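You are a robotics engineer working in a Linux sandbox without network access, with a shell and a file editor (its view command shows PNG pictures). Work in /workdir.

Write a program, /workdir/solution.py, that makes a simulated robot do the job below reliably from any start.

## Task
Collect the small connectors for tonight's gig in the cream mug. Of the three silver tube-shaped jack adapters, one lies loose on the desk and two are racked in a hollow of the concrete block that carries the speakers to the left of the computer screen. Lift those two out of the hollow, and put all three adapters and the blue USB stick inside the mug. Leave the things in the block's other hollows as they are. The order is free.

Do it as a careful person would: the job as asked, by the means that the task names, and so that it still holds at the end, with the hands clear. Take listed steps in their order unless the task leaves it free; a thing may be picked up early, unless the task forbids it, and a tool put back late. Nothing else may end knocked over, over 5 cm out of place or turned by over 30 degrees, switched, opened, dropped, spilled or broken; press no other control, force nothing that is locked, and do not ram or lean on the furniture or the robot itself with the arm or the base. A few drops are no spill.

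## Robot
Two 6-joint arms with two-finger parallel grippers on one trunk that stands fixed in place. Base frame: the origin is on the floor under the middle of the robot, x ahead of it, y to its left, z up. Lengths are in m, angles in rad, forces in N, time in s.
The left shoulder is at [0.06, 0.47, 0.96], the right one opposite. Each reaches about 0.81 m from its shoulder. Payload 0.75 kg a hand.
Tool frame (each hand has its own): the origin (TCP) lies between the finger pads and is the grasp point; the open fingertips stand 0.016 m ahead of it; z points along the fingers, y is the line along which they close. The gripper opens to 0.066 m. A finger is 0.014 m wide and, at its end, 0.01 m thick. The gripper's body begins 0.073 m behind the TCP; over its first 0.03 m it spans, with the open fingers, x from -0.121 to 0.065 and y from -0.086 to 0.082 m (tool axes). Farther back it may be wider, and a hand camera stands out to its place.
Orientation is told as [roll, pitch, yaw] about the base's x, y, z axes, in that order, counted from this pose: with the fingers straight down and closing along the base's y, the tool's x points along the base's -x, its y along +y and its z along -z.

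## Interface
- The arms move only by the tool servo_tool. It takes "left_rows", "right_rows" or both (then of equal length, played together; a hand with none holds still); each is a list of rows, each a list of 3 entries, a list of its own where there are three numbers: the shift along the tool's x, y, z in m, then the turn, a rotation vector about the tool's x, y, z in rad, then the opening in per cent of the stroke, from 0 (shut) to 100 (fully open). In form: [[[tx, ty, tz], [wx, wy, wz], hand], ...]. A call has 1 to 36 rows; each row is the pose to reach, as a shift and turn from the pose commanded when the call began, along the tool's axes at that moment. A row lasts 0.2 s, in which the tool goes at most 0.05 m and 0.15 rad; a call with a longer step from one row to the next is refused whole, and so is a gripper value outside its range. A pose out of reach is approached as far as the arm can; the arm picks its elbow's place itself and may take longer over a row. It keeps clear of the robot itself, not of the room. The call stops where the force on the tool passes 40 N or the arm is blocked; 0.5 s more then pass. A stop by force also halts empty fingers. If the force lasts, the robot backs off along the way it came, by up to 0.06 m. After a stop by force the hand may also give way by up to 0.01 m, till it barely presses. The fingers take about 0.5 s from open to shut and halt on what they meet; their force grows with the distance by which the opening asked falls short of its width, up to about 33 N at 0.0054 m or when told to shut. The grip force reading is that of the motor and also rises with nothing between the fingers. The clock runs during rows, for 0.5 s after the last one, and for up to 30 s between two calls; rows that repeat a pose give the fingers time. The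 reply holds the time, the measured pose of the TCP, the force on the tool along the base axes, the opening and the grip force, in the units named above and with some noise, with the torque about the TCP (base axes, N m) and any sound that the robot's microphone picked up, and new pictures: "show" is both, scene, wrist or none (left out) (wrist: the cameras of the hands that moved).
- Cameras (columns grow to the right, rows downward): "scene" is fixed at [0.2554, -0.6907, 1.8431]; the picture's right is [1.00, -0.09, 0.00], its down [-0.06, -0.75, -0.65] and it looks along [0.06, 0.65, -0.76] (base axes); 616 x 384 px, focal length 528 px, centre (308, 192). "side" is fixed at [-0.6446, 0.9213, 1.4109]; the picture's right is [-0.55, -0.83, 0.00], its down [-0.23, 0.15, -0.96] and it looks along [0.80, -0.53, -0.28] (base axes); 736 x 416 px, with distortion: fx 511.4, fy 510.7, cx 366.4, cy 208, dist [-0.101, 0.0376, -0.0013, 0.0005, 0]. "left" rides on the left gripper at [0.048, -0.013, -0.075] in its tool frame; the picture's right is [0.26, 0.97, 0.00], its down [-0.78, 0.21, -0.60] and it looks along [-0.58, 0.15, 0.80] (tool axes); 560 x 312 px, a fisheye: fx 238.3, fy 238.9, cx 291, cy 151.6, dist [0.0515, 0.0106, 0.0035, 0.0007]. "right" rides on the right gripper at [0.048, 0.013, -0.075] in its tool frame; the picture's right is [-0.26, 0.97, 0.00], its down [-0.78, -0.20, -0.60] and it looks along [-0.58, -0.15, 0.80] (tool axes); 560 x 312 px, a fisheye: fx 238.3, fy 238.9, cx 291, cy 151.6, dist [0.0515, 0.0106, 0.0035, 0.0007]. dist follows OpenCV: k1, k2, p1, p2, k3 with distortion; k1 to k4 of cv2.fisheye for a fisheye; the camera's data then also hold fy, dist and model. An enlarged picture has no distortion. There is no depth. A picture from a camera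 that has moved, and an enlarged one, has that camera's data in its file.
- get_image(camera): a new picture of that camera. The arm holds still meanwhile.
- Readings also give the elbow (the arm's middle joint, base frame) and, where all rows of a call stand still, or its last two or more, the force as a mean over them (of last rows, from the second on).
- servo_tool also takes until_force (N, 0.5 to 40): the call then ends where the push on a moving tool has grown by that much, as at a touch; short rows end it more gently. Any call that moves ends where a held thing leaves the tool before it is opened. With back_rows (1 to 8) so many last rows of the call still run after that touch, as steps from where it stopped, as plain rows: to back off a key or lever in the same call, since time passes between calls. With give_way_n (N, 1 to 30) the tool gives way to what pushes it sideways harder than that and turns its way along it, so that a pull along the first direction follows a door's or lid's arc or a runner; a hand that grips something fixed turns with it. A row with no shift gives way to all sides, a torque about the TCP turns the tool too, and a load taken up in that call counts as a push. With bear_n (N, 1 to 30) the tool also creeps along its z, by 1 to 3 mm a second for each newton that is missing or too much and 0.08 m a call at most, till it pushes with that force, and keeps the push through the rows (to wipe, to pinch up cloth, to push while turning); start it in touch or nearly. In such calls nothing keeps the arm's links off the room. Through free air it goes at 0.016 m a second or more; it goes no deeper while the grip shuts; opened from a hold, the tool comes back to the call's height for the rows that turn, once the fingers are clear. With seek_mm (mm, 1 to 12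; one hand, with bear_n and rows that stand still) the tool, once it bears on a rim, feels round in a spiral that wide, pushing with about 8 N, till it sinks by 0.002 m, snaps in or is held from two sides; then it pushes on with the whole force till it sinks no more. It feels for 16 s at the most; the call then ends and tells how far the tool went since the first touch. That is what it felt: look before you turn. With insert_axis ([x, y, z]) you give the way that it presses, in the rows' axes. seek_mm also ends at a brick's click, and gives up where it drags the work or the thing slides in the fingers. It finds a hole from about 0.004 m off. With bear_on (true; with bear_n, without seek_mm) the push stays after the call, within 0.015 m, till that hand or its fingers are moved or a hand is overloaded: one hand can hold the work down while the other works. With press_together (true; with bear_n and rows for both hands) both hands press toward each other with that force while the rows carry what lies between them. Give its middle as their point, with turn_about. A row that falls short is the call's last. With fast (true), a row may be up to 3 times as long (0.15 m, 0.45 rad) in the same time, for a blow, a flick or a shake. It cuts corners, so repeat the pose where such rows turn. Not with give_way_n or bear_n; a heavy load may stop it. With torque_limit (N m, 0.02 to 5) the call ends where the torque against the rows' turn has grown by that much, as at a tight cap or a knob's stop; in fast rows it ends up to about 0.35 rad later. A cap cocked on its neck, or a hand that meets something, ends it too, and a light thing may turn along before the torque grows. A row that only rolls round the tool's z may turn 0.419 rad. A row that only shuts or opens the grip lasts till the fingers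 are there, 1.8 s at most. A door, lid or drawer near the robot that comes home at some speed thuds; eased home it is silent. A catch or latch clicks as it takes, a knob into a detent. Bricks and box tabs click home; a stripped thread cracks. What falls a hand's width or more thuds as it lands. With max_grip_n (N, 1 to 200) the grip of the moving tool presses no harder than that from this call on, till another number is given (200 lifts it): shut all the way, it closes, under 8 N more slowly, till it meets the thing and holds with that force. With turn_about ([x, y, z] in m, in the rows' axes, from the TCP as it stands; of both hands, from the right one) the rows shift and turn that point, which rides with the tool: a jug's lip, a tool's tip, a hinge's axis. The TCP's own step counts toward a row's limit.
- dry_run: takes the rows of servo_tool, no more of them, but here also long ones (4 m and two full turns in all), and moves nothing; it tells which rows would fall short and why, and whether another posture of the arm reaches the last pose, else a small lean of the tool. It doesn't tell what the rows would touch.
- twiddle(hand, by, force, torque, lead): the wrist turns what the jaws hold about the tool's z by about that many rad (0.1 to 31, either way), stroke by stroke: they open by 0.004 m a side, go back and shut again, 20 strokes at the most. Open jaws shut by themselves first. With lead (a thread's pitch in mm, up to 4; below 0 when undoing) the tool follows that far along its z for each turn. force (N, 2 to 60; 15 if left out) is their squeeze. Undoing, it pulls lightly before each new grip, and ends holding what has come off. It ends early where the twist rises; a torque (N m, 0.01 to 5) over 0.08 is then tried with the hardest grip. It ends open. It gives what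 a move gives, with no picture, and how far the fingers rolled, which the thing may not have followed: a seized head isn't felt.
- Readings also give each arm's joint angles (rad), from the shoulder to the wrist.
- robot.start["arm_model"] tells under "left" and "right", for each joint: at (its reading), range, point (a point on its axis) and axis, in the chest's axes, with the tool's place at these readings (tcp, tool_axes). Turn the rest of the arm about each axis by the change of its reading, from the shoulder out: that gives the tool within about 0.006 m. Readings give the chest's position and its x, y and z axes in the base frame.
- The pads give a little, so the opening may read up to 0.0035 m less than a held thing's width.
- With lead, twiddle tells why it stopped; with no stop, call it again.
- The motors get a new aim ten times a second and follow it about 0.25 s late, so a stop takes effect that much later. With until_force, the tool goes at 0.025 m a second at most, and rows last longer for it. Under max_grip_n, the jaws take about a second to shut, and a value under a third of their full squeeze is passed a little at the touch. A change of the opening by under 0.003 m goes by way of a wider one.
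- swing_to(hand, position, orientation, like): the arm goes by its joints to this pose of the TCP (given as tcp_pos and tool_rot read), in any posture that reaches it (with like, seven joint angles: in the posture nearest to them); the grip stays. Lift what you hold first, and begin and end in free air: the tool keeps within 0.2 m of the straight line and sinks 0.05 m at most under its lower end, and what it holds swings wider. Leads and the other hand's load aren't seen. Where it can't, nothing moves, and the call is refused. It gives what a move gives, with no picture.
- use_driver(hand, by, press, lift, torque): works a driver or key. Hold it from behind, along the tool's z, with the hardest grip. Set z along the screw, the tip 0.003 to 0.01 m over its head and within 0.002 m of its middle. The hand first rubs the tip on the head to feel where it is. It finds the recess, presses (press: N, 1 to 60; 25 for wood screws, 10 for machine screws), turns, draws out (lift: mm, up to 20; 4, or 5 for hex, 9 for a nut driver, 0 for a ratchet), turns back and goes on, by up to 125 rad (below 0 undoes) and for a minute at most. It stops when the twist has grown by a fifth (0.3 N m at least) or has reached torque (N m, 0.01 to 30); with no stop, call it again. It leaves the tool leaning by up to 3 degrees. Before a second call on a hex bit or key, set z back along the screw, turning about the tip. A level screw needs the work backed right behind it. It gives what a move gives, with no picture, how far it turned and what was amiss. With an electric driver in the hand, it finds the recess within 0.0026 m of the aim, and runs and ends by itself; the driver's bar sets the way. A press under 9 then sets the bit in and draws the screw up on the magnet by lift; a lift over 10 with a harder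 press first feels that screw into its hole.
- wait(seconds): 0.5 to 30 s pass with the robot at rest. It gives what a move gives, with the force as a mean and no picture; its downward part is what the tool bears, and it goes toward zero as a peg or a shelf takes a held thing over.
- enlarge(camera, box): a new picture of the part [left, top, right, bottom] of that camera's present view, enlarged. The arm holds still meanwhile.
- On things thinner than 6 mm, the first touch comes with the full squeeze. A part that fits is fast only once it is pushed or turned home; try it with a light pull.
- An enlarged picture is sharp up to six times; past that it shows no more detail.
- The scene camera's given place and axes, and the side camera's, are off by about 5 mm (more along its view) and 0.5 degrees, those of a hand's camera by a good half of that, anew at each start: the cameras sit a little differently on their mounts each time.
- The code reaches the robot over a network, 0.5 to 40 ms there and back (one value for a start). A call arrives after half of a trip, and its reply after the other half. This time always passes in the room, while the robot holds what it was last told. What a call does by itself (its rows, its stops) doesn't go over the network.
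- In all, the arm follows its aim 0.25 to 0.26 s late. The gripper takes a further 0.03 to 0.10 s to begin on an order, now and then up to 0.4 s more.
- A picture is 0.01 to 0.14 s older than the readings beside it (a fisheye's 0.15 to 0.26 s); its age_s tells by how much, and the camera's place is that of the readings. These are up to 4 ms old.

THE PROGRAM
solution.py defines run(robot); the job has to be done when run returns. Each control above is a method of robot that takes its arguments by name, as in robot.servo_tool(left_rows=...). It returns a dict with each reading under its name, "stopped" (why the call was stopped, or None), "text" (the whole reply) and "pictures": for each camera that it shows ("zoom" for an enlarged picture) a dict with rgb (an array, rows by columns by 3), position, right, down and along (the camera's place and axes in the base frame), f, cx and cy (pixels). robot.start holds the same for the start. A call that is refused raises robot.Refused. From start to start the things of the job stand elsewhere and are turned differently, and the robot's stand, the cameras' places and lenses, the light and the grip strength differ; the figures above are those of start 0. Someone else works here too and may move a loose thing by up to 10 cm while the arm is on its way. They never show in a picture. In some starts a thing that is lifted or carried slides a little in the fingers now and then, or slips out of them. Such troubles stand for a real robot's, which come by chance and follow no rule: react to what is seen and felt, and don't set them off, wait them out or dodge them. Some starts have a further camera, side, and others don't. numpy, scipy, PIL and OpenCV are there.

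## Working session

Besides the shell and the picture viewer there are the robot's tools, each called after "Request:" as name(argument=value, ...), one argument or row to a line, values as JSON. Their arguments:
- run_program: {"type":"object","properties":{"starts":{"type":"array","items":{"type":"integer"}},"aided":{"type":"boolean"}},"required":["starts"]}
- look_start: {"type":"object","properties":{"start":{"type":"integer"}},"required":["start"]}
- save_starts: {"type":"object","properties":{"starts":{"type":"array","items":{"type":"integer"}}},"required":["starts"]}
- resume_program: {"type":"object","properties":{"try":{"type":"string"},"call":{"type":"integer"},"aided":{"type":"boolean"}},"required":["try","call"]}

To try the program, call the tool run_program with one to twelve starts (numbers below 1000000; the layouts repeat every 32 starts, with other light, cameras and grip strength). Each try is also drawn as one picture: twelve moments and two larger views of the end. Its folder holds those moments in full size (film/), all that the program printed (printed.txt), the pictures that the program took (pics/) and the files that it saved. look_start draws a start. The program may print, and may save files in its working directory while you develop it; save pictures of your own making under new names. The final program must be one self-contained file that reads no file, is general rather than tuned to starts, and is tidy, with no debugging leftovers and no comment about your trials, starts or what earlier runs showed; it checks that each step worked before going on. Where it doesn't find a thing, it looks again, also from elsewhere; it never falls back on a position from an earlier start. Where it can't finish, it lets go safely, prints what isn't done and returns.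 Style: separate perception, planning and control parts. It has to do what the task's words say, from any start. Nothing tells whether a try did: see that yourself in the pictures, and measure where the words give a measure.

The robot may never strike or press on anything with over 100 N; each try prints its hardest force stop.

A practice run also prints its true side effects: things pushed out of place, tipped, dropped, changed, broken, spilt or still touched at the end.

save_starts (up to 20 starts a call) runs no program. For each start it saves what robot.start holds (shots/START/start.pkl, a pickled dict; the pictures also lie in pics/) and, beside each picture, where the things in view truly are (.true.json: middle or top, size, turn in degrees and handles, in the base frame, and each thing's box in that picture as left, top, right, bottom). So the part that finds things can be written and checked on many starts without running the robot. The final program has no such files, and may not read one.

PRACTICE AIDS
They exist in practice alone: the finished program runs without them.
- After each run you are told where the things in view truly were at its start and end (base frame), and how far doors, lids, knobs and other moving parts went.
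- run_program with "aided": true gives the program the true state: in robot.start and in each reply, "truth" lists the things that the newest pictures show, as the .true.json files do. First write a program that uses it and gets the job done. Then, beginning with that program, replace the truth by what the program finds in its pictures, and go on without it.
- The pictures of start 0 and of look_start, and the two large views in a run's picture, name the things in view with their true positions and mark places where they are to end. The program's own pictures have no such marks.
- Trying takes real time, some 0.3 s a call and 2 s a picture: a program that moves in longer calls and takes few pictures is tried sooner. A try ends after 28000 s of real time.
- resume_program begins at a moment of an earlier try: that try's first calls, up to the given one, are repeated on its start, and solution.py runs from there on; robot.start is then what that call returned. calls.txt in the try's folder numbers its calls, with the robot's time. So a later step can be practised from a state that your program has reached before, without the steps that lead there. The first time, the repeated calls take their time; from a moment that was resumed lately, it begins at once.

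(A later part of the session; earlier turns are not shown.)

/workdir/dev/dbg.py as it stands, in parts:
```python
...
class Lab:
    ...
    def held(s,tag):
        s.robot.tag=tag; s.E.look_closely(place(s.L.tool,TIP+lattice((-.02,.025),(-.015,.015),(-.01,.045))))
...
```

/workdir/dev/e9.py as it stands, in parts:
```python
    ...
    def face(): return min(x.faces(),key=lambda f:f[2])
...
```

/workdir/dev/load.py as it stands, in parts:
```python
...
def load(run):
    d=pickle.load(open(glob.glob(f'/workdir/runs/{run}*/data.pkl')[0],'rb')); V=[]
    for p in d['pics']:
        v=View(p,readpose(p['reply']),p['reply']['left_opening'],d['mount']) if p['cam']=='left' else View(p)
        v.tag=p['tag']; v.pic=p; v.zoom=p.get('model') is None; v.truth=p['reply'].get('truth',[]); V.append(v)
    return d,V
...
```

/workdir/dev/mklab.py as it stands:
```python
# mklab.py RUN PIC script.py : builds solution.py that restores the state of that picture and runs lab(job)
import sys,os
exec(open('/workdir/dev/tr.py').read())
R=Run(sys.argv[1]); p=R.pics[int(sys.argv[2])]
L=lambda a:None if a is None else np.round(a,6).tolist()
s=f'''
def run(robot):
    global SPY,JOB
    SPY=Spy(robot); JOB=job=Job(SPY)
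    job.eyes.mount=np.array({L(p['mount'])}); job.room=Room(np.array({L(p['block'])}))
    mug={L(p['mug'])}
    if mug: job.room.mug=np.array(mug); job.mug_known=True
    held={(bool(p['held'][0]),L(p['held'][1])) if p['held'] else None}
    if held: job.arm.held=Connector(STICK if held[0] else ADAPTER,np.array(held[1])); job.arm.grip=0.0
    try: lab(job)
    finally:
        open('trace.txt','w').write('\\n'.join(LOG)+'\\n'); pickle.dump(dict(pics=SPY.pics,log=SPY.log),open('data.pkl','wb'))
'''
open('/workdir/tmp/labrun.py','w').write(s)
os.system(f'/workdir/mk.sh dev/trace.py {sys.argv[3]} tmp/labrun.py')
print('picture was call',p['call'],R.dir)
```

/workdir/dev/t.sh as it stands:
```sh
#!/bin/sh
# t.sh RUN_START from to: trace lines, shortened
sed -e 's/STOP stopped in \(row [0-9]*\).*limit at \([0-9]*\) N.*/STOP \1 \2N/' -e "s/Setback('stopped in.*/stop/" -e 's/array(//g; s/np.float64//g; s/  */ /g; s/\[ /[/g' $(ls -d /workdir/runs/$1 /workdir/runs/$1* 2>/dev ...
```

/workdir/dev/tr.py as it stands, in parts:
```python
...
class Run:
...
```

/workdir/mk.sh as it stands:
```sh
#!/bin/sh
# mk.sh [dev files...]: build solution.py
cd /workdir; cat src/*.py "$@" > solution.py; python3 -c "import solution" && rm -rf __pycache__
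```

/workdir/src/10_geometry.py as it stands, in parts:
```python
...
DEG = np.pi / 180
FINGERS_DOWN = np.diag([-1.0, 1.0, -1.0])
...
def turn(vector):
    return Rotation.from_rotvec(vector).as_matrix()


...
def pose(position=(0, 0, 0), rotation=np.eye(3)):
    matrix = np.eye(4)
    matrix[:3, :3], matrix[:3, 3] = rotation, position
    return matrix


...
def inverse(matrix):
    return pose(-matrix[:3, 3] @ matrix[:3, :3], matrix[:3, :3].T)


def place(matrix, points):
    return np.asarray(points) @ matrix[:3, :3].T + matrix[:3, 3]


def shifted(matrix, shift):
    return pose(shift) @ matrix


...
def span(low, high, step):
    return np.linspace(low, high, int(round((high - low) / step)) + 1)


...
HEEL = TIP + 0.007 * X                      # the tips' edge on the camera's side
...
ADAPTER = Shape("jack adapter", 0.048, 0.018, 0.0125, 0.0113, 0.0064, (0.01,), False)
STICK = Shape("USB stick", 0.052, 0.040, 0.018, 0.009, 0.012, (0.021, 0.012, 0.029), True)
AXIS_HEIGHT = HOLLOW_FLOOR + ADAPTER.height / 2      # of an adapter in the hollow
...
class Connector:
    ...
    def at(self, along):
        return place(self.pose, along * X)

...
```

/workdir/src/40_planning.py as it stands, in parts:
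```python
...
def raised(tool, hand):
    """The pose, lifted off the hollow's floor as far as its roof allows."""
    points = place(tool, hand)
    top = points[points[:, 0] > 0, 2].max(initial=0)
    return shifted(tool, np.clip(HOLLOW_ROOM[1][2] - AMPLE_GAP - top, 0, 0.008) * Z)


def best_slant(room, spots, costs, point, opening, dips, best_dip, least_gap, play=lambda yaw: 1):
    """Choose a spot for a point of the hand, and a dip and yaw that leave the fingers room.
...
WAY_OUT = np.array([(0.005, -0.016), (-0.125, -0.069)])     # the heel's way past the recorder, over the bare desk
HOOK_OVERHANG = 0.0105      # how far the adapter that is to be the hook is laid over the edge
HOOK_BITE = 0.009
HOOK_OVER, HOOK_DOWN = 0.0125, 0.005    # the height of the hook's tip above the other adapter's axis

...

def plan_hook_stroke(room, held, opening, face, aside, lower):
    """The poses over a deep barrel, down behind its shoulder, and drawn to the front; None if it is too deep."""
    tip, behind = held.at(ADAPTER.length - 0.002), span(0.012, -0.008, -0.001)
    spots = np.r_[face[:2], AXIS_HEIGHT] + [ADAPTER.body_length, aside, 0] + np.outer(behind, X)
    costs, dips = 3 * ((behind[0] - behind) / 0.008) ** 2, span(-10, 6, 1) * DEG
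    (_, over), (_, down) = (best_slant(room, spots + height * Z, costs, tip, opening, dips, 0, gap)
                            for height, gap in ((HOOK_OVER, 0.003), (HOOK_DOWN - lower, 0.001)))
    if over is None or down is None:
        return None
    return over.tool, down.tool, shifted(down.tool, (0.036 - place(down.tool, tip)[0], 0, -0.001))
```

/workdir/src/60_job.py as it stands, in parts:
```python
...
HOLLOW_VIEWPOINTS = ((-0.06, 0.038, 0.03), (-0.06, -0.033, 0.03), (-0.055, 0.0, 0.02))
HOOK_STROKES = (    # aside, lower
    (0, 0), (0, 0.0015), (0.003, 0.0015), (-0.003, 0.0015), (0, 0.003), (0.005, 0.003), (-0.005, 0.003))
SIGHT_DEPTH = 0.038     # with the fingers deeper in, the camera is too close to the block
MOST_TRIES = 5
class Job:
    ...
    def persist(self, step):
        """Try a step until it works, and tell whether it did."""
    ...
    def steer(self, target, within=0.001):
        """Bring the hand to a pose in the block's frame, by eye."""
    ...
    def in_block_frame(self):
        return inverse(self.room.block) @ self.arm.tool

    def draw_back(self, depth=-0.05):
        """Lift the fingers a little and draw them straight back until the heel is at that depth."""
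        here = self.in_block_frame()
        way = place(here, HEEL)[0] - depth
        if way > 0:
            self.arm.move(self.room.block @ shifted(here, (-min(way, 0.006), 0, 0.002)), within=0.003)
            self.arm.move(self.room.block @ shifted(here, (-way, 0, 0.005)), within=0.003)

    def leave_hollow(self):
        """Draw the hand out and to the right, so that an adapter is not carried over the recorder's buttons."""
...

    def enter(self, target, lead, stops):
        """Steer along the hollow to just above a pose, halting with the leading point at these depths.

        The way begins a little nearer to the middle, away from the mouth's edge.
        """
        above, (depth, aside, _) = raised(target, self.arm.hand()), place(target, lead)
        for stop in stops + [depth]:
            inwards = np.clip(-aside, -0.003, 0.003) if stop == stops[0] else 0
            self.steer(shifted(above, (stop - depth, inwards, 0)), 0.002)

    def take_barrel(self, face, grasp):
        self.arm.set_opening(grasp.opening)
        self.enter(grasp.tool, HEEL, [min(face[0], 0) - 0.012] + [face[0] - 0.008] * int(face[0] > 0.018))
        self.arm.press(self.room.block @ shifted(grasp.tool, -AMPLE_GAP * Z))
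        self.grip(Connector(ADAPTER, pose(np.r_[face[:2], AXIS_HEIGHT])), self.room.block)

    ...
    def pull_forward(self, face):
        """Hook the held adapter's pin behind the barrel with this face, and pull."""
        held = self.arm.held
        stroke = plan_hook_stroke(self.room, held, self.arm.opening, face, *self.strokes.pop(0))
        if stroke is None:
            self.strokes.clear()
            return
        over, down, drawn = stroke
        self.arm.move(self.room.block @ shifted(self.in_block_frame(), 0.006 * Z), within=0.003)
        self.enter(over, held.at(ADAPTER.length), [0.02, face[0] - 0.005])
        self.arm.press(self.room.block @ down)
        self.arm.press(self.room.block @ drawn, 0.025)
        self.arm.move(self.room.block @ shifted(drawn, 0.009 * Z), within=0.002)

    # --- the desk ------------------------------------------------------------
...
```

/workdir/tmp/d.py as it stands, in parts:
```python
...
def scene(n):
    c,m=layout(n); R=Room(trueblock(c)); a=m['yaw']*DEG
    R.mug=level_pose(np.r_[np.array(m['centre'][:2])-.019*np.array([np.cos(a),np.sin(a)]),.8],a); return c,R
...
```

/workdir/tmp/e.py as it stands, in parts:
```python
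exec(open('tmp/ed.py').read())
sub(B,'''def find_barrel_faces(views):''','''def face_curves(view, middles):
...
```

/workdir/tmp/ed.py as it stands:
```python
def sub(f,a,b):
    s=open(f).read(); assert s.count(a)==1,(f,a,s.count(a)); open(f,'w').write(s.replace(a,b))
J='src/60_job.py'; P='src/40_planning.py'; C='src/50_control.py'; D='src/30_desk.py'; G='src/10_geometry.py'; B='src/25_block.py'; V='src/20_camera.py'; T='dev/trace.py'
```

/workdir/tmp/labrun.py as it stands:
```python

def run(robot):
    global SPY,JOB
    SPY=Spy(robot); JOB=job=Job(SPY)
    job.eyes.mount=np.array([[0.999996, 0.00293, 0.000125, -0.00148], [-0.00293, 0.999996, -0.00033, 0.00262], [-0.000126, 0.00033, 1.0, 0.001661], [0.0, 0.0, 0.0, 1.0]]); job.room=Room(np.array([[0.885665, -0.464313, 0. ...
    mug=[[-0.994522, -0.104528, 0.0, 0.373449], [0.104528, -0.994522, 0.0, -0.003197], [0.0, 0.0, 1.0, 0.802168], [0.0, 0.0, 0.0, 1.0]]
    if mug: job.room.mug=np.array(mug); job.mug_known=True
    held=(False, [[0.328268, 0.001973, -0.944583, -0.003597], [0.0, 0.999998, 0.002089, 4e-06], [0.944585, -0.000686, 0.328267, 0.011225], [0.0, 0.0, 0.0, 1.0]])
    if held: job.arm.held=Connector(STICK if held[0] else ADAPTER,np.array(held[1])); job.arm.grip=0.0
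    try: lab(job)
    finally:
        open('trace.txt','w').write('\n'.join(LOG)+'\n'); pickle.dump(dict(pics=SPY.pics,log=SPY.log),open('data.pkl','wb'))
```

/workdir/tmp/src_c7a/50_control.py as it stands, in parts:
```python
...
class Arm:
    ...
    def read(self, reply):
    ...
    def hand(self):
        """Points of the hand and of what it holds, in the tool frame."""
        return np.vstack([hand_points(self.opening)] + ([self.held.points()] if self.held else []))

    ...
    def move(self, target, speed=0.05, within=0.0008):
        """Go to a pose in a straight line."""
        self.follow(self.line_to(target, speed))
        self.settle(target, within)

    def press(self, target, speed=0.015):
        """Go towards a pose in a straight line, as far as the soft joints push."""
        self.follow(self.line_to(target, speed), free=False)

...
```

```bash
cd /workdir; python3 dev/events.py 043 | sed "s/[0-9]* SOUND \['heard: thud'\]/T/g"; for s in 213 217; do dev/t.sh 043_start$s 25 150 190 | grep -v "find_mug\|sight_mug\|find_again"| head -36; echo; done
```

```text
043_start208 in: jjju moves: 14:m[477 374]>[  7 -70] |
043_start210 in: jjju moves: 191:u[546 120]>[-18  52] 214:u[528 172]>[-1 -6] | 192 USB stick is not where it was')
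043_start212 in: jjju moves: |
043_start213 in: j!ju moves: 43:j[614 250]>[71 22] | 61 fingers did not get the jack adapter')
043_start214 in: jjju moves: | T T
043_start217 in: j!ju moves: 55:j[714 250]>[58 15] 246:j[734 243]>[-6 -3] | 67 fingers did not get the jack adapter')
043_start219 in: jjju moves: 147:j[474 180]>[ 1 -6] |
043_start225 in: jjju moves: 274:u[597  66]>[ -2 -13] | 229 fingers did not get the USB stick') 275 fingers did not get the USB stick') 287 hand has no room at the USB stick') 299 hand has no room at the USB stick') 309 hand has no room at the USB stick') 350 fingers did not get the USB stick')
29 with_handle p8 171 0.0s
29 fetch_racked
29 look_into_hollow
41 find_barrel_faces p15 0.72[1.7 19.4 6.6] 0.70[6.6 -19.5 6.5] 0.29[78.2 -10.8 6.6] j[592 283 1000] y-58 t90 m[403 -78 847] y169 t0 j[614 250 1000] y-60 t90 j[424 130 806] y-90 t90 u[496 70
41 plan_barrel_grasp p15 h0 d18 l0 heel [18.6 -18.5 3.8] op 20 gap 2.8 0.7s
41 plan_barrel_grasp p15 h0 d18 l0 heel [13.7 18.4 3.8] op 20 gap 2.8 0.7s
41 plan_barrel_grasp p15 h0 d18 l0 heel [18.6 -18.5 3.8] op 20 gap 2.8 0.8s
41 take_barrel
52 steer p17 heel [-12.3 -16.2 12.3] miss [-0.3 -0.7 0.5] F [2. -1. -1.]
58 steer p19 heel [18.7 -18.3 12.7] miss [0.1 0.2 0.9] F [5. -5. 0.]
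61 EXC in grip Setback('the fingers did not get the jack adapter')
64 fetch_racked
64 look_into_hollow
76 find_barrel_faces p26 0.73[2.1 19.5 6.6] 0.65[79.6 -31.3 5.7] 0.30[78.6 -25.7 6.8] j[592 283 1000] y-58 t90 m[403 -78 847] y169 t0 j[685 272 1000] y-66 t90 j[424 130 806] y-90 t90 u[496 7
76 plan_barrel_grasp p26 h0 d18 l0 heel [14.1 18.5 3.8] op 20 gap 2.8 0.7s
76 plan_barrel_grasp p26 None 0.8s
76 plan_barrel_grasp p26 h0 d18 l0 heel [14.1 18.5 3.8] op 20 gap 2.8 0.6s
76 take_barrel
86 steer p28 heel [-12.8 15.2 13.6] miss [-0.8 -0.3 1.8] F [-2. 2. -2.]
92 steer p29 heel [13.2 17.9 13.1] miss [-0.9 -0.6 1.3] F [5. -4. -1.]
94 grip p29 op 11.6 held [5.2 -0. 3.5 -0.2 -107.8 -0.3] j[594 281 1000] y-63 t90 m[403 -78 847] y169 t0 j[685 272 1000] y-66 t90 j[424 130 806] y-90 t90 u[496 70 804] y-90 t90
94 lay_at_edge
98 steer p30 heel [0.6 -0. 3.6] miss [-0.3 -0.1 -0.3] F [-1. 2. -3.]
100 look_into_hollow
112 find_barrel_faces p36 0.70[-9.1 0.9 6.8] 0.68[80.1 -31.3 5.9] 0.28[130.4 -11.5 5.9] j[591 260 1000] y-62 t90 m[403 -78 847] y169 t0 j[685 272 1000] y-66 t90 j[424 130 806] y-90 t90 u[496
112 plan_barrel_grasp p36 h0 d18 l0 heel [2.9 0.9 3.8] op 24 gap 3.0 0.6s
112 plan_barrel_grasp p36 None 0.8s
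112 take_barrel
124 steer p38 heel [-21.1 -0.3 9.6] miss [-0.1 -0.3 0.8] F [8. -6. -4.]
126 steer p39 heel [-1.1 0.8 9.4] miss [-0.1 -0.2 0.6] F [6. -5. -3.]
128 grip p39 op 11.7 held [-3.4 -0. 11.5 0. -70.7 0. ] j[591 260 1000] y-61 t89 m[403 -78 847] y169 t0 j[685 272 1000] y-66 t90 j[424 130 806] y-90 t90 u[496 70 804] y-90 t90
128 pull_forward
128 plan_hook_stroke p39 None 1.5s
128 look_into_hollow
139 find_barrel_faces p45 0.65[76.9 -30.4 6.4] 0.31[89.3 -24.5 5.9] 0.29[132.1 -18.1 6.9] j[544 235 1007] y-61 t128 m[403 -78 847] y169 t0 j[685 272 1000] y-66 t90 j[424 130 806] y-90 t90 u[
139 plan_barrel_grasp p45 None 1.4s

28 with_handle p8 105 0.0s
28 fetch_racked
28 look_into_hollow
40 find_barrel_faces p15 0.71[3.5 19.6 6.6] 0.69[7.6 -19.7 6.3] 0.27[43.5 -14.8 7. ] j[692 283 1000] y-58 t90 m[480 -59 847] y102 t0 j[714 250 1000] y-60 t90 j[524 130 806] y-90 t90 u[596 70
40 plan_barrel_grasp p15 h0 d6 l0 heel [19.6 -18.7 3.8] op 20 gap 2.8 0.4s
40 plan_barrel_grasp p15 h0 d18 l0 heel [15.5 18.6 3.8] op 20 gap 2.8 0.6s
40 plan_barrel_grasp p15 h0 d6 l0 heel [19.6 -18.7 3.8] op 20 gap 2.8 0.5s
40 take_barrel
54 steer p18 heel [-12.5 -15.6 12.1] miss [-0.5 0.1 0.3] F [7. -4. -1.]
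64 steer p20 heel [19.9 -18.5 10.6] miss [0.3 0.2 -1.2] F [16. -11. -0.]
67 EXC in grip Setback('the fingers did not get the jack adapter')
70 fetch_racked
70 look_into_hollow
82 find_barrel_faces p27 0.71[1.6 19.4 6.7] 0.62[64.8 -32. 6.2] 0.26[69.9 -26. 6.9] j[692 283 1000] y-58 t90 m[480 -59 847] y102 t0 j[772 265 1000] y-62 t90 j[524 130 806] y-90 t90 u[596 70 
82 plan_barrel_grasp p27 h0 d18 l0 heel [13.6 18.4 3.8] op 20 gap 2.8 0.7s
82 plan_barrel_grasp p27 None 0.4s
82 plan_barrel_grasp p27 h0 d18 l0 heel [13.6 18.4 3.8] op 20 gap 2.8 0.5s
82 take_barrel
91 steer p29 heel [-11.5 16. 12.2] miss [0.5 0.5 0.4] F [14. -10. 0.]
94 steer p30 heel [13.6 19.9 11.7] miss [-0. 1.5 -0.1] F [-2. 1. -2.]
96 grip p30 op 11.5 held [5.7 -0. 3.9 -0.1 -107.6 -0.2] j[695 281 1000] y-63 t89 m[480 -59 847] y102 t0 j[772 265 1000] y-62 t90 j[524 130 806] y-90 t90 u[596 70 804] y-90 t90
96 lay_at_edge
102 steer p32 heel [0.3 -0.4 4.3] miss [-0.4 -0.4 -0.2] F [7. -5. -0.]
104 look_into_hollow
116 find_barrel_faces p38 0.69[-8.2 0.4 6.8] 0.59[65.7 -32.2 6.4] 0.27[48.9 -3.6 6.1] j[693 260 1000] y-63 t90 m[480 -59 847] y102 t0 j[772 265 1000] y-62 t90 j[524 130 806] y-90 t90 u[596 7
116 plan_barrel_grasp p38 h0 d18 l0 heel [3.8 0.4 3.8] op 24 gap 3.0 0.6s
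116 plan_barrel_grasp p38 None 0.5s
116 take_barrel
125 steer p40 heel [-21.2 0.2 9.3] miss [-1.1 0.2 0.5] F [-3. 3. 0.]
129 steer p41 heel [-0.9 0.1 8.8] miss [0.1 -0.3 -0. ] F [7. -5. -2.]
131 grip p41 op 11.9 held [-1.7 -0. 11.2 0.1 -70.7 0.1] j[693 260 1000] y-62 t90 m[480 -59 847] y102 t0 j[772 265 1000] y-62 t90 j[524 130 806] y-90 t90 u[596 70 804] y-90 t90
131 pull_forward
131 plan_hook_stroke p41 [('h-16 d-4 l0', [79.7, -32.2, 19. ])), ('h-16 d-0 l0', [82.7, -32.2, 11.5])), ('h-16 d-0 l0', [36. , -32.2, 10.5]))] 0.9s
142 steer p44 heel [-19. -18.5 22.2] miss [0.4 -0. -0.7] F [2. -2. -0.]
```

```bash
cd /workdir && dev/t.sh 043_start217 143 330 190 | grep -v "find_mug\|sight_mug\|find_again\|plan_barrel"| head -44
```

```text
151 steer p46 heel [21.7 -21.3 24.4] miss [0.4 0.1 1.4] F [-4. 3. -3.]
154 steer p46 heel [42.2 -20.9 21.6] miss [0.1 0.5 -1.3] F [4. -2. -3.]
157 look_into_hollow
168 find_barrel_faces p52 0.59[58.2 -29.9 6.3] 0.25[68.9 -23.5 5.9] 0.22[139.2 -1.5 6.9] j[644 234 1004] y-62 t127 m[480 -59 847] y102 t0 j[770 265 1000] y-62 t90 j[524 130 806] y-90 t90 u[5
168 pull_forward
168 plan_hook_stroke p52 [('h-16 d-4 l0', [81.2, -29.9, 19. ])), ('h-16 d-0 l0', [82.2, -29.9, 10. ])), ('h-16 d-0 l0', [36. , -29.9, 9. ]))] 0.5s
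176 steer p54 heel [-19.3 -14.8 23. ] miss [0.1 1.3 0. ] F [-6. 5. -2.]
179 steer p55 heel [14.2 -17.6 23.3] miss [0.4 1.5 0.3] F [-3. 2. -2.]
182 steer p55 heel [45.2 -19.2 21.4] miss [1.5 -0.1 -1.5] F [-10. 5. -3.]
185 look_into_hollow
196 find_barrel_faces p61 0.59[60. -30.2 6.3] 0.24[84.4 -25.5 7. ] 0.23[130. -1.1 6.9] j[644 236 1006] y-62 t126 m[480 -59 847] y102 t0 j[770 265 1000] y-62 t90 j[524 130 806] y-90 t90 u[596
196 pull_forward
196 plan_hook_stroke p61 [('h-14 d-4 l0', [83. , -27.2, 19. ])), ('h-14 d-0 l0', [84. , -27.2, 10. ])), ('h-14 d-0 l0', [36. , -27.2, 8.9]))] 0.7s
204 steer p63 heel [-19.6 -14.9 23.5] miss [0.1 -0.2 0.5] F [-0. -0. -3.]
206 steer p64 heel [15.6 -16.1 23.1] miss [0.3 1.7 0.2] F [6. -5. -2.]
209 steer p64 heel [44.9 -18.5 25.7] miss [-0.2 -0.7 2.7] F [8. -5. -1.]
213 look_into_hollow
224 find_barrel_faces p70 0.47[18.2 -32.9 6.7] 0.22[39.4 -28.8 6.4] 0.22[135.9 -0.8 6.5] j[643 236 1005] y-62 t126 m[480 -59 847] y102 t0 j[734 243 1000] y-62 t90 j[524 130 806] y-90 t90 u[5
224 pull_forward
224 plan_hook_stroke p70 [('h-20 d-0 l0', [48.2, -35.9, 19. ])), ('h-20 d-0 l0', [48.2, -35.9, 10. ])), ('h-20 d-0 l0', [36. , -35.9, 8.9]))] 0.5s
236 steer p73 heel [-17.9 -20.1 31.8] miss [0.1 -0.3 0.2] F [-3. 3. -1.]
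240 steer p74 heel [-24.8 -23.6 32.9] miss [0.1 -0.9 1.3] F [3. -3. -1.]
244 steer p75 heel [11.3 -21.2 32.6] miss [-0.6 1.6 1. ] F [6. -4. -1.]
247 look_into_hollow
258 find_barrel_faces p81 0.53[14.5 -32.7 6.3] 0.24[77. -30.5 5.9] 0.24[130.6 -2.7 7. ] j[645 234 1007] y-61 t125 m[480 -59 847] y102 t0 j[728 240 1000] y-64 t90 j[524 130 806] y-90 t90 u[59
258 pull_forward
258 plan_hook_stroke p81 [('h-16 d-0 l0', [44.5, -32.7, 19. ])), ('h-16 d-0 l0', [44.5, -32.7, 8.4])), ('h-16 d-0 l0', [36. , -32.7, 7.4]))] 0.6s
267 steer p83 heel [-18.3 -17.7 31.4] miss [0.6 1.3 -0.2] F [5. -4. -2.]
271 steer p84 heel [-28.8 -22. 32.1] miss [0.7 0. 0.5] F [-1. -0. -2.]
275 steer p85 heel [6.1 -21.2 30.8] miss [-1.2 0.8 -0.8] F [13. -8. -2.]
278 look_into_hollow
289 find_barrel_faces p91 0.46[10.5 -32.8 7.2] 0.23[128. -1.1 7.1] 0.21[114.7 -15.3 6.9] j[645 235 1007] y-61 t125 m[480 -59 847] y102 t0 j[725 239 1000] y-64 t90 j[524 130 806] y-90 t90 u[5
289 pull_forward
289 plan_hook_stroke p91 [('h-8 d-0 l0', [40.5, -27.8, 19. ])), ('h-8 d-0 l0', [40.5, -27.8, 8.4])), ('h-8 d-0 l0', [36. , -27.8, 7.4]))] 0.4s
295 steer p93 heel [-20.8 -20.1 31.6] miss [-0.6 -0.7 0. ] F [10. -8. -1.]
299 steer p94 heel [-34.3 -22.3 30.9] miss [0.3 0.1 -0.6] F [6. -4. -2.]
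302 steer p95 heel [2.1 -20.8 31.8] miss [-0.1 1.6 0.3] F [-7. 6. -2.]
307 look_into_hollow
318 find_barrel_faces p101 0.51[11.5 -33.1 6.4] 0.28[70.4 -30.3 6.5] 0.26[128.1 -2.9 7.1] j[646 234 1006] y-43 t129 m[480 -59 847] y102 t0 j[725 239 1000] y-64 t90 j[524 130 806] y-90 t90 u[
318 pull_forward
318 plan_hook_stroke p101 [('h-8 d-1 l0', [39.5, -38.1, 19. ])), ('h-8 d-1 l0', [39.5, -38.1, 8.4])), ('h-8 d-1 l0', [36. , -38.1, 7.4]))] 0.5s
328 steer p103 heel [-20.3 -29.7 31.3] miss [0. 0.1 -0.3] F [4. -2. -2.]
```

```bash
cd /workdir && dev/t.sh 043_start225 175 412 170 | grep -v "find_mug\|sight_mug"| head -70
```

```text
176 fetch_loose jack adapter
176 search jack adapter
179 find_connectors p47 0.44[465.6 38.6 807.9] h-20 0.23[417.6 -64.9 807.9] h-80 0.17[693.6 202.1 807.9] h110 4.2s
179 fetch_loose USB stick
179 search USB stick
182 find_connectors p48 0.69[594.6 91.1 807.9] h10 3.7s
183 find_connectors p49 0.78[593.6 90.1 807.9] h0 1.7s
183 plan_desk_grasp p49 h165 d115 l8 tip [27.9 0.7 2.6] op 40 gap 11 2.4s
187 find_again p50 0.83[598.1 77.2 807.9] h4 0.6s
187 plan_desk_grasp p50 h165 d111 l16 tip [19.2 2.3 6.1] op 40 gap 11 5.3s
189 find_again p51 0.85[595.7 77.5 807.9] h5 1.0s
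194 find_again p52 0.85[596.4 76.1 807.9] h5 0.8s
198 find_again p53 0.84[596.4 75.4 807.9] h5 0.8s
208 touch_down p53 795.8 F [-21. 15. 7.]
209 find_again p54 0.79[596.1 70.2 800.3] h10 0.7s
216 touch_down p54 805.0 F [-2. 0. 5.]
217 find_again p55 0.74[598.8 73.7 809.5] h4 0.6s
223 touch_down p55 810.5 F [-5. 6. 4.]
224 find_again p56 0.64[601.3 75.3 815. ] h7 0.6s
226 touch_down p56 812.4 F [-1. 1. 5.]
229 EXC in grip Setback('the fingers did not get the USB stick')
230 fetch_loose USB stick
230 search USB stick
234 find_connectors p57 0.67[594.6 91.1 807.6] h10 3.7s
235 find_connectors p58 0.79[593.6 89.1 807.6] h0 1.7s
235 plan_desk_grasp p58 h165 d115 l8 tip [27.9 0.7 2.6] op 40 gap 11 3.5s
238 find_again p59 0.83[598.1 76.9 807.6] h5 0.9s
238 plan_desk_grasp p59 h165 d111 l16 tip [19.2 2.3 6.1] op 40 gap 9 8.0s
240 find_again p60 0.85[597.1 76.5 807.6] h6 1.0s
243 find_again p61 0.86[597.1 75.8 807.6] h5 0.8s
247 find_again p62 0.85[597.1 73.7 807.6] h5 0.7s
260 touch_down p62 795.9 F [-16. 12. 5.]
261 find_again p63 0.78[596. 69.4 800.4] h8 0.6s
268 touch_down p63 796.1 F [-18. 14. 4.]
269 find_again p64 0.76[596.4 70.5 800.6] h8 0.7s
272 touch_down p64 795.4 F [16. -10. 10.]
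275 EXC in grip Setback('the fingers did not get the USB stick')
276 fetch_loose USB stick
276 search USB stick
279 find_connectors p65 0.69[594.6 73.1 808.1] h-10 3.6s
280 find_connectors p66 0.80[593.6 72.1 808.1] h-10 1.7s
280 plan_desk_grasp p66 h165 d115 l4 tip [28.8 0.1 0.5] op 40 gap 3 8.3s
283 find_again p67 0.84[597.4 58.5 808.1] h-11 0.9s
283 plan_desk_grasp p67 h165 d115 l4 tip [20.8 0.1 0.5] op 40 gap 8 4.1s
285 find_again p68 0.84[597.1 58.8 808.1] h-9 0.9s
285 plan_desk_grasp p68 h-15 d65 l-8 tip [19.9 0.7 2.6] op 40 gap 4 7.2s
287 find_again p69 0.84[591.8 62. 808.1] h-9 0.9s
287 EXC in fetch_loose Setback('the hand has no room at the USB stick')
287 fetch_loose USB stick
287 search USB stick
291 find_connectors p70 0.70[594.6 73.1 808.2] h-10 3.9s
292 find_connectors p71 0.80[593.6 72.1 808.2] h-10 1.7s
292 plan_desk_grasp p71 h165 d115 l4 tip [28.8 0.1 0.5] op 40 gap 4 8.0s
295 find_again p72 0.84[598.1 59.2 808.2] h-9 0.9s
295 plan_desk_grasp p72 h165 d120 l8 tip [27.3 0.9 3.1] op 40 gap 4 7.3s
297 find_again p73 0.82[595.7 58.1 808.2] h-10 0.8s
297 plan_desk_grasp p73 h-15 d65 l-8 tip [19.9 0.7 2.6] op 40 gap 4 7.7s
299 find_again p74 0.84[591.8 61.3 808.2] h-10 0.8s
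299 EXC in fetch_loose Setback('the hand has no room at the USB stick')
299 fetch_loose USB stick
299 search USB stick
302 find_connectors p75 0.70[594.6 73.1 808.3] h-10 3.9s
303 find_connectors p76 0.80[593.6 73.1 808.3] h-10 1.7s
303 plan_desk_grasp p76 h-15 d65 l-4 tip [28.8 0.1 0.5] op 40 gap 4 7.6s
305 find_again p77 0.85[593.2 61.6 808.3] h-10 0.9s
305 plan_desk_grasp p77 h165 d120 l8 tip [27.6 0.7 2.6] op 32 gap 2 8.1s
307 find_again p78 0.83[596.4 57.7 808.3] h-11 0.8s
307 plan_desk_grasp p78 h-15 d65 l-8 tip [19.9 0.7 2.6] op 40 gap 4 7.5s
309 find_again p79 0.83[591.8 61.6 808.3] h-10 0.9s
309 EXC in fetch_loose Setback('the hand has no room at the USB stick')
```

```bash
cd /workdir && python3 - <<'E'
import pickle,glob,cv2,numpy as np
ims=[]
for s in (16,8,30,20):
    im=cv2.imread(glob.glob(f'shots/{s}/pics/*scene.png')[0]); ims.append(im)
cv2.imwrite('tmp/z.png',np.vstack([np.hstack(ims[:2]),np.hstack(ims[2:])]))
names={}
for f in glob.glob('runs/0[012]*/data.pkl'):
    try: d=pickle.load(open(f,'rb'))
    except Exception: continue
    def walk(o,depth=0):
        if isinstance(o,dict):
            if 'name' in o and 'centre' in o:
                if 'key' not in o['name'] and 'button' not in o['name']: names.setdefault(o['name'],(f[5:17],o['centre'],o.get('size')))
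            elif depth<5:
                for v in o.values(): walk(v,depth+1)
        elif isinstance(o,(list,tuple)) and depth<5:
            for v in o: walk(v,depth+1)
    walk(d)
for k,v in names.items(): print(k,v)
E
```

```text
jack adapter ('011_start52/', [0.742, 0.383, 1.0], [0.013, 0.011, 0.048])
mug ('011_start52/', [0.556, 0.077, 0.847], [0.116, 0.078, 0.095])
usb stick ('011_start52/', [0.646, 0.17, 0.804], [0.018, 0.009, 0.052])
concrete block ('011_start52/', [0.893, 0.319, 1.018], [0.397, 0.26, 0.092])
floor lamp switch ('006_start32/', [0.535, 0.93, 0.991], None)
pocket tuner ('006_start32/', [0.661, 0.176, 1.013], [0.04, 0.036, 0.038])
portable recorder ('006_start32/', [0.538, 0.283, 0.848], [0.104, 0.1, 0.096])
wooden wedge ('006_start32/', [0.701, 0.069, 1.006], [0.012, 0.062, 0.025])
active speaker ('006_start32/', [0.788, 0.22, 1.184], [0.33, 0.246, 0.24])
interface level dial ('006_start32/', [0.538, -0.231, 0.846], None)
space bar ('005_start19/', [0.437, -0.406, 0.807], None)
wrist rest ('006_start48/', [0.496, -0.433, 0.812], [0.114, 0.112, 0.025])
```

View /workdir/tmp/z.png

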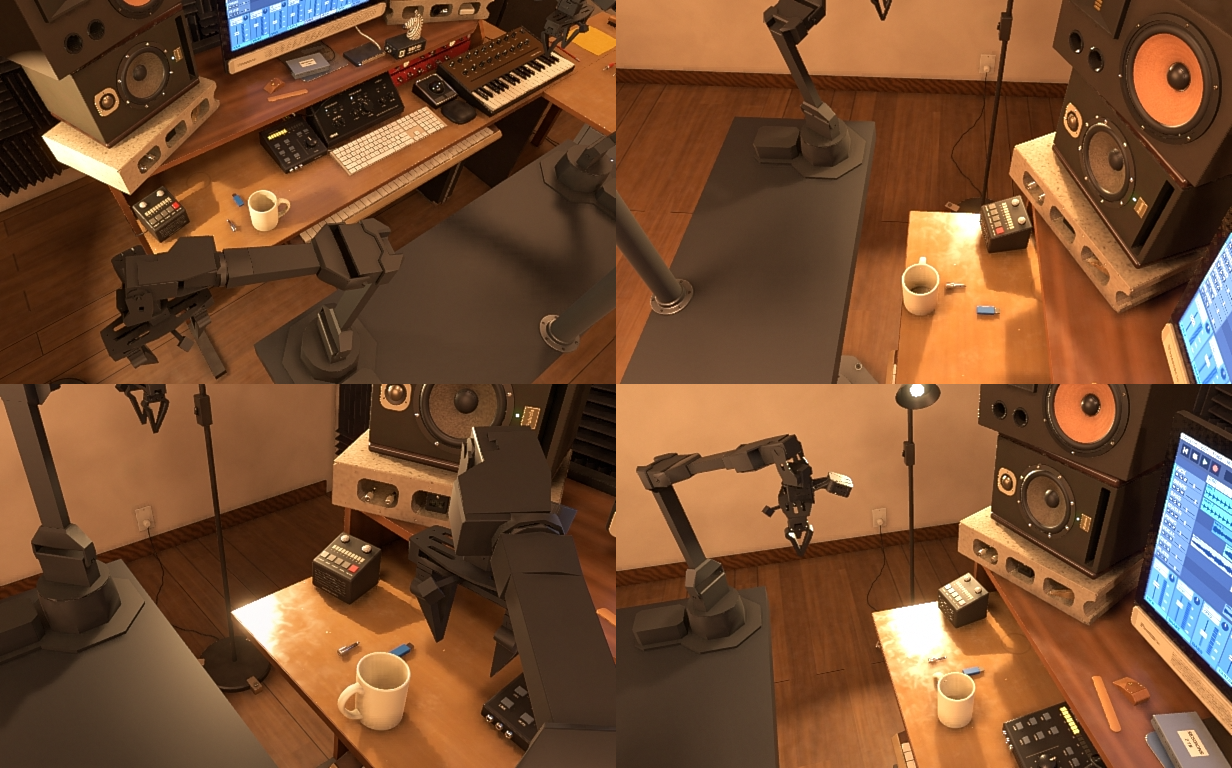

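```bash
cd /workdir
cat dev/tr.py; cat > tmp/h.py <<'E'
import sys
exec(open('/workdir/dev/tr.py').read())
R=Run(sys.argv[1]); a,b=int(sys.argv[2]),int(sys.argv[3])
o=[t['centre'] for t in R.log[0][1].get('truth',[]) if t['name']=='jack adapter'] 
o=np.array(eval(sys.argv[4]))
for i in range(a,b):
    n,r=R.log[i-1]
    if n!='servo_tool': continue
    p=[q for q in R.pics if q['call']<=i][-1]; pn=[q for q in R.pics if q['call']>=i][0]
    T=pose(r['left_tcp_pos'],Rotation.from_euler('xyz',r['left_tool_rot']).as_matrix()@FINGERS_DOWN)
    h=p['held'] or pn['held']
    s=''
    for t in r.get('truth',[]):
        if t['name']=='jack adapter' and t['centre'][2]>.95:
            c=(np.array(t['centre'])-o)@turn(28*DEG*Z)+[.0266,.0225,.0065]; s+=' %s y%d t%d'%((c*1e3).round(1),t['yaw']+62,t['tilt'])
    B=inverse(pn['block'] if pn['call']==i else pn['block'])@T
    print(i,'tip',h and (place(B@h[1],.046*X)*1e3).round(1),'mid',h and (place(B@h[1],.024*X)*1e3).round(1),s,np.round(r['left_force']))
E
python3 tmp/h.py 043_start217 152 158 "[.692,.283,1]";python3 tmp/h.py 043_start217 180 186 "[.692,.283,1]";python3 tmp/h.py 043_start217 207 214 "[.692,.283,1]"
```

```text
exec(open('/workdir/dev/load.py').read())
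class Run:
    def __init__(s,run):
        s.dir=sorted(glob.glob(f'/workdir/runs/{run}*'))[0]; d=pickle.load(open(s.dir+'/data.pkl','rb')); s.pics=d['pics']; s.log=d['log']
    def __getitem__(s,i):
        p=s.pics[i]; h=p['held'] and Connector(STICK if p['held'][0] else ADAPTER,p['held'][1])
        v=View(dict(p,rgb=cv2.imdecode(p['rgb'],1)),p['hand'],p['opening'],p['mount'],h); v.p=p; v.block=p['block']; v.mug=p['mug']; return v
    def calls(s,a,b,frame=np.eye(4),point=HEEL,near=None):
        for i in range(a,b+1):
            n,r=s.log[i-1]
            if 'left_tcp_pos' not in r: continue
            T=inverse(frame)@readpose(r)
            print(i,n[:5],'t%.1f'%r['time'],(place(T,point)*1e3).round(1),'dip %.1f'%(np.arcsin(-T[2,2])/DEG),'F',np.round(r['left_force']),'op %.1f g %.0f'%(r['left_opening']*1e3,r['left_gripper_force']))
def hd(T):
    z=T[:3,2]; y=T[:3,1]; h=heading_of(np.cross(y,Z)); f=np.array([np.cos(h),np.sin(h),0])
    return 'h%.0f d%.0f l%.0f'%(h/DEG,np.arctan2(-z[2],z@f)/DEG,np.arcsin(y[2])/DEG)
152 tip [ 79.5 -32.3  17.9] mid [ 59.1 -26.4  23.7]  [ 59.9 -23.5  23.5] y-16 t105 [ 88.8 -31.    6.5] y0 t90 [-4.  0. -2.]
153 tip [ 79.9 -32.4  20.6] mid [ 59.5 -26.6  26.3]  [ 60.8 -24.   25.5] y-16 t105 [ 88.8 -31.    6.5] y0 t90 [ 6. -5. -2.]
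154 tip [ 79.7 -31.6  17.8] mid [ 59.4 -25.8  23.6]  [ 59.9 -23.5  23.5] y-16 t105 [ 88.8 -31.    6.5] y0 t90 [ 4. -2. -3.]
155 tip [ 82.6 -32.   14.6] mid [ 62.6 -26.3  21.8]  [ 63.  -24.   22.5] y-16 t108 [ 88.8 -31.    5.5] y0 t94 [-2. -1. -8.]
156 tip [ 34.5 -32.9  11.5] mid [ 14.5 -27.3  18.7]  [ 15.1 -26.9  19.5] y-16 t107 [ 87.  -30.    6.5] y0 t90 [ 18. -11.  -5.]
157 tip [ 35.1 -32.6  19.7] mid [ 15.2 -26.9  26.9]  [ 15.5 -26.   27.5] y-16 t107 [ 87.  -30.    6.5] y0 t90 [13. -8. -3.]
180 tip [ 80.1 -31.4  17.6] mid [ 59.7 -25.5  23.5]  [ 61.2 -23.1  24.5] y-16 t104 [ 87.  -30.    6.5] y0 t90 [12. -7. -3.]
181 tip [ 82.3 -29.3  20.5] mid [ 61.9 -23.4  26.4]  [ 63.5 -20.9  26.5] y-16 t104 [ 87.  -30.    6.5] y0 t90 [-0.  1. -2.]
182 tip [ 82.7 -29.8  17.4] mid [ 62.3 -24.1  23.3]  [ 63.5 -20.9  23.5] y-16 t104 [ 87.  -30.    6.5] y0 t90 [-10.   5.  -3.]
183 tip [ 82.1 -29.9  12.6] mid [ 62.1 -24.2  19.8]  [ 63.1 -21.8  20.5] y-16 t107 [ 87.  -30.    6.5] y0 t90 [ 5. -3. -7.]
184 tip [ 36.5 -30.3   9.7] mid [ 16.5 -24.5  16.9]  [ 17.8 -23.8  18.5] y-16 t106 [ 87.  -30.    6.5] y0 t90 [ 20. -11.  -6.]
185 tip [ 35.6 -29.5  17.6] mid [ 15.6 -23.8  24.8]  [ 17.4 -22.5  26.5] y-16 t106 [ 87.  -30.    6.5] y0 t90 [-2.  0. -3.]
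207 tip [ 82.9 -25.7  21.3] mid [ 62.3 -20.5  27. ]  [ 64.1 -17.8  27.5] y-14 t102 [ 87.  -30.    6.5] y0 t90 [-12.   6.  -2.]
208 tip [ 83.4 -28.5  18.3] mid [ 62.8 -23.4  24. ]  [ 63.5 -20.9  24.5] y-14 t102 [ 87.  -30.    6.5] y0 t90 [ 4. -4. -4.]
209 tip [ 82.8 -27.9  22.1] mid [ 62.2 -22.8  27.8]  [ 64.  -20.   28.5] y-14 t102 [ 87.  -30.    6.5] y0 t90 [ 8. -5. -1.]
210 tip [ 84.3 -27.7  10.3] mid [ 64.1 -22.7  17.5]  [ 64.9 -20.5  19.5] y-14 t106 [ 87.  -30.    6.5] y0 t90 [-0. -1. -8.]
211 tip [ 37.5 -27.   11. ] mid [ 17.3 -22.   18.2]  [ 18.4 -20.7  19.5] y-14 t106 [ 44.9 -32.5   6.5] y0 t90 [ 19. -11.  -5.]
212 tip [ 35.4 -28.9  16.8] mid [ 15.2 -23.9  24. ]  [ 16.1 -22.9  25.5] y-14 t106 [ 44.9 -32.5   6.5] y0 t90 [ 1. -1. -2.]
213 tip [ 36.2 -28.2  18.7] mid [ 16.  -23.1  25.9]  [ 16.5 -22.   27.5] y-14 t106 [ 44.9 -32.5   6.5] y0 t90 [ 0. -0. -2.]
```

```bash
cd /workdir && python3 - <<'E'
exec(open('tmp/ed.py').read())
s=open(P).read(); i=s.index('def plan_hook_stroke')
s=s[:i]+'''def plan_hook_stroke(room, held, opening, face, inwards):
    """The poses over a barrel, down behind its shoulder, and drawn to the front; None if it is too deep.

    A barrel that is near the front already lies too close to a wall for the fingers: it is drawn over the edge.
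    """
    tip, behind = held.at(ADAPTER.length - 0.002), np.arange(0.004 + 0.1 * face[0], -0.006, -0.001)
    aside = np.clip(face[1], -0.03, 0.03) - np.sign(face[1]) * inwards
    spots = [face[0] + ADAPTER.body_length, aside, AXIS_HEIGHT] + np.outer(behind, X)
    costs, dips = 3 * ((behind[0] - behind) / 0.008) ** 2, span(-10, 6, 1) * DEG
    (_, over), (_, down) = (best_slant(room, spots + height * Z, costs, tip, opening, dips, 0, gap)
                            for height, gap in ((HOOK_OVER, 0.003), (HOOK_DOWN, 0.001)))
    if over is None or down is None:
        return None
    goal = -HOOK_OVERHANG if face[0] < 0.03 else 0.008
    return over.tool, down.tool, shifted(down.tool, (goal - face[0], 0, -0.001))
'''
open(P,'w').write(s)
sub(P,"HOOK_OVER, HOOK_DOWN = 0.0125, 0.005 ","HOOK_OVER, HOOK_DOWN = 0.0125, 0.001 ")
sub(P,"how far the adapter that is to be the hook is laid over the edge","how far a barrel may stand over the edge, to be taken from below or past a wall")
sub(J,'''HOOK_STROKES = (    # aside, lower
    (0, 0), (0, 0.0015), (0.003, 0.0015), (-0.003, 0.0015), (0, 0.003), (0.005, 0.003), (-0.005, 0.003))
''','''HOOK_STROKES = (0, 0, 0.003, 0, -0.003, 0.005, 0.002, 0)    # how far each aims from the barrel towards the middle
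''')
sub(J,'''        held = self.arm.held
        stroke = plan_hook_stroke(self.room, held, self.arm.opening, face, *self.strokes.pop(0))
        if stroke is None:
            self.strokes.clear()
            return
        over, down, drawn = stroke
        self.arm.move(self.room.block @ shifted(self.in_block_frame(), 0.006 * Z), within=0.003)
        self.enter(over, held.at(ADAPTER.length), [0.02, face[0] - 0.005])
        self.arm.press(self.room.block @ down)
        self.arm.press(self.room.block @ drawn, 0.025)
        self.arm.move(self.room.block @ shifted(drawn, 0.009 * Z), within=0.002)
''','''        held, stroke = self.arm.held, None
        while self.strokes and not stroke:
            stroke = plan_hook_stroke(self.room, held, self.arm.opening, face, self.strokes.pop(0))
        if stroke:
            over, down, drawn = stroke
            self.arm.move(self.room.block @ shifted(self.in_block_frame(), 0.006 * Z), within=0.003)
            self.enter(over, held.at(ADAPTER.length), face)
            self.arm.press(self.room.block @ down)
            self.arm.press(self.room.block @ drawn, 0.025)
            self.arm.move(self.room.block @ shifted(drawn, (0.002, 0, HOOK_OVER + 0.002)), within=0.002)
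''')
sub(J,'''    def enter(self, target, lead, stops):
        """Steer along the hollow to just above a pose, halting with the leading point at these depths.

        The way begins a little nearer to the middle, away from the mouth's edge.
        """
        above, (depth, aside, _) = raised(target, self.arm.hand()), place(target, lead)
        for stop in stops + [depth]:
            inwards = np.clip(-aside, -0.003, 0.003) if stop == stops[0] else 0
            self.steer(shifted(above, (stop - depth, inwards, 0)), 0.002)
''','''    def enter(self, target, lead, face):
        """Steer along the hollow to just above a pose, halting with the leading point before the mouth and a deep face.

        The way begins a little nearer to the middle, away from the mouth's edge.
        """
        above, (depth, aside, _) = raised(target, self.arm.hand()), place(target, lead)
        self.steer(shifted(above, (min(face[0], 0) - 0.012 - depth, np.clip(-aside, -0.003, 0.003), 0)), 0.002)
        if face[0] > 0.018:
            self.steer(shifted(above, (face[0] - 0.008 - depth) * X), 0.002)
        self.steer(above, 0.002)
''')
sub(J,"self.enter(grasp.tool, HEEL, [min(face[0], 0) - 0.012] + [face[0] - 0.008] * int(face[0] > 0.018))","self.enter(grasp.tool, HEEL, face)")
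sub(J,'''        here = self.in_block_frame()
        if self.arm.held and place(here, HEEL)[0] > -0.03:
            self.draw_back(WAY_OUT[0, 0])
            height = place(here, HEEL)[2] + 0.005
            self.arm.move(self.room.block @ pose(np.r_[WAY_OUT[0], height], here[:3, :3]) @ pose(-HEEL), within=0.0015)
''','''        here = self.in_block_frame()
        depth, aside, _ = place(here, HEEL)
        if self.arm.held and depth > -0.03:
            self.draw_back(WAY_OUT[0, 0])
            shift = min(WAY_OUT[0, 0] - depth, -0.002), WAY_OUT[0, 1] - aside, 0.005
            self.arm.move(self.room.block @ shifted(here, shift), within=0.0015)
''')
E
cat > tmp/lab.py <<'E'
def lab(job):
    job.way_out=job.leave_hollow
    job.wanted={ADAPTER:2,STICK:0}
    for _ in range(2):
        job.persist(job.fetch_racked); job.persist(job.deliver)
    job.persist(job.stand_clear)
E
python3 dev/mklab.py 043_start217 42 tmp/lab.py
```

```text
picture was call 134 /workdir/runs/043_start217
```

Request:
resume_program(
  try="043_start217",
  call=131,
  aided=true,
)

```text
start 217: the program ran to its end; ended at 764 s after 326 calls; force stops 0; side effects: none; picture: runs/044_start217/film.png
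truly, at the start (base frame, m): jack adapter middle [0.692, 0.283, 1.0], turned -58.0 degrees; mug middle [0.48, -0.059, 0.847], turned 102.0 degrees; jack adapter middle [0.714, 0.25, 1.0], turned -60.0 degrees; jack adapter middle [0.524, 0.13, 0.806], turned -90.0 degrees; usb stick middle [0.596, 0.07, 0.804], turned -90.0 degrees; ctrl key middle [0.49, -0.289, 0.807], slid to -0.0 (shut 0.0, open 0.002); fn key middle [0.489, -0.313, 0.807], slid to -0.0 (shut 0.0, open 0.002); shift key middle [0.508, -0.299, 0.809], slid to -0.0 (shut 0.0, open 0.002); caps key middle [0.526, -0.295, 0.81], slid to -0.0 (shut 0.0, open 0.002); alt key middle [0.489, -0.336, 0.807], slid to -0.0 (shut 0.0, open 0.002); piano a 2 key middle [0.442, -0.167, 0.73], turned to -0.0 degrees (shut 0.0, open 3.0); z key middle [0.507, -0.329, 0.809], slid to -0.0 (shut 0.0, open 0.002); piano g 2 key middle [0.442, -0.142, 0.73], turned to -0.0 degrees (shut 0.0, open 3.0); piano b 2 key middle [0.441, -0.19, 0.73], turned to -0.0 degrees (shut 0.0, open 3.0); piano f 2 key middle [0.441, -0.119, 0.73], turned to -0.0 degrees (shut 0.0, open 3.0); piano c 3 key middle [0.442, -0.213, 0.73], turned to -0.0 degrees (shut 0.0, open 3.0)
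truly, at the end (base frame, m): jack adapter middle [0.482, -0.087, 0.813], turned -150.0 degrees; mug middle [0.48, -0.059, 0.847], turned 102.0 degrees; jack adapter middle [0.483, -0.073, 0.82], turned 78.0 degrees; jack adapter middle [0.524, 0.13, 0.806], turned -90.0 degrees; usb stick middle [0.596, 0.07, 0.804], turned -90.0 degrees; recorder new button middle [0.61, 0.296, 0.875], slid to -0.0 (shut 0.0, open 0.002); recorder power button middle [0.606, 0.314, 0.875], slid to -0.0 (shut 0.0, open 0.002); recorder check button middle [0.614, 0.278, 0.875], slid to -0.0 (shut 0.0, open 0.002); recorder play button middle [0.618, 0.26, 0.875], slid to -0.0 (shut 0.0, open 0.002); recorder record button middle [0.622, 0.242, 0.875], slid to -0.0 (shut 0.0, open 0.002); portable recorder middle [0.638, 0.283, 0.848], turned -78.0 degrees; left key middle [0.483, -0.561, 0.807], slid to -0.0 (shut 0.0, open 0.002); down key middle [0.482, -0.58, 0.807], slid to -0.0 (shut 0.0, open 0.002); ctrl key middle [0.484, -0.529, 0.807], slid to -0.0 (shut 0.0, open 0.002); pocket tuner middle [0.761, 0.176, 1.013], turned -59.0 degrees; menu key middle [0.484, -0.499, 0.807], slid to -0.0 (shut 0.0, open 0.002)
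truly, parts that move: ctrl key slides from 0 (shut) to 2 (open) mm: -0 at the start, -0 to -0 on the way, -0 at the end; fn key slides from 0 (shut) to 2 (open) mm: -0 at the start, -0 to -0 on the way, -0 at the end; shift key slides from 0 (shut) to 2 (open) mm: -0 at the start, -0 to -0 on the way, -0 at the end; caps key slides from 0 (shut) to 2 (open) mm: -0 at the start, -0 to -0 on the way, -0 at the end; alt key slides from 0 (shut) to 2 (open) mm: -0 at the start, -0 to -0 on the way, -0 at the end; piano a 2 key turns from 0 (shut) to 3 (open) degrees: -0 at the start, -0 to -0 on the way, -0 at the end; z key slides from 0 (shut) to 2 (open) mm: -0 at the start, -0 to -0 on the way, -0 at the end; piano g 2 key turns from 0 (shut) to 3 (open) degrees: -0 at the start, -0 to -0 on the way, -0 at the end
A jack adapter is in the mug.
A jack adapter is in the mug.
```

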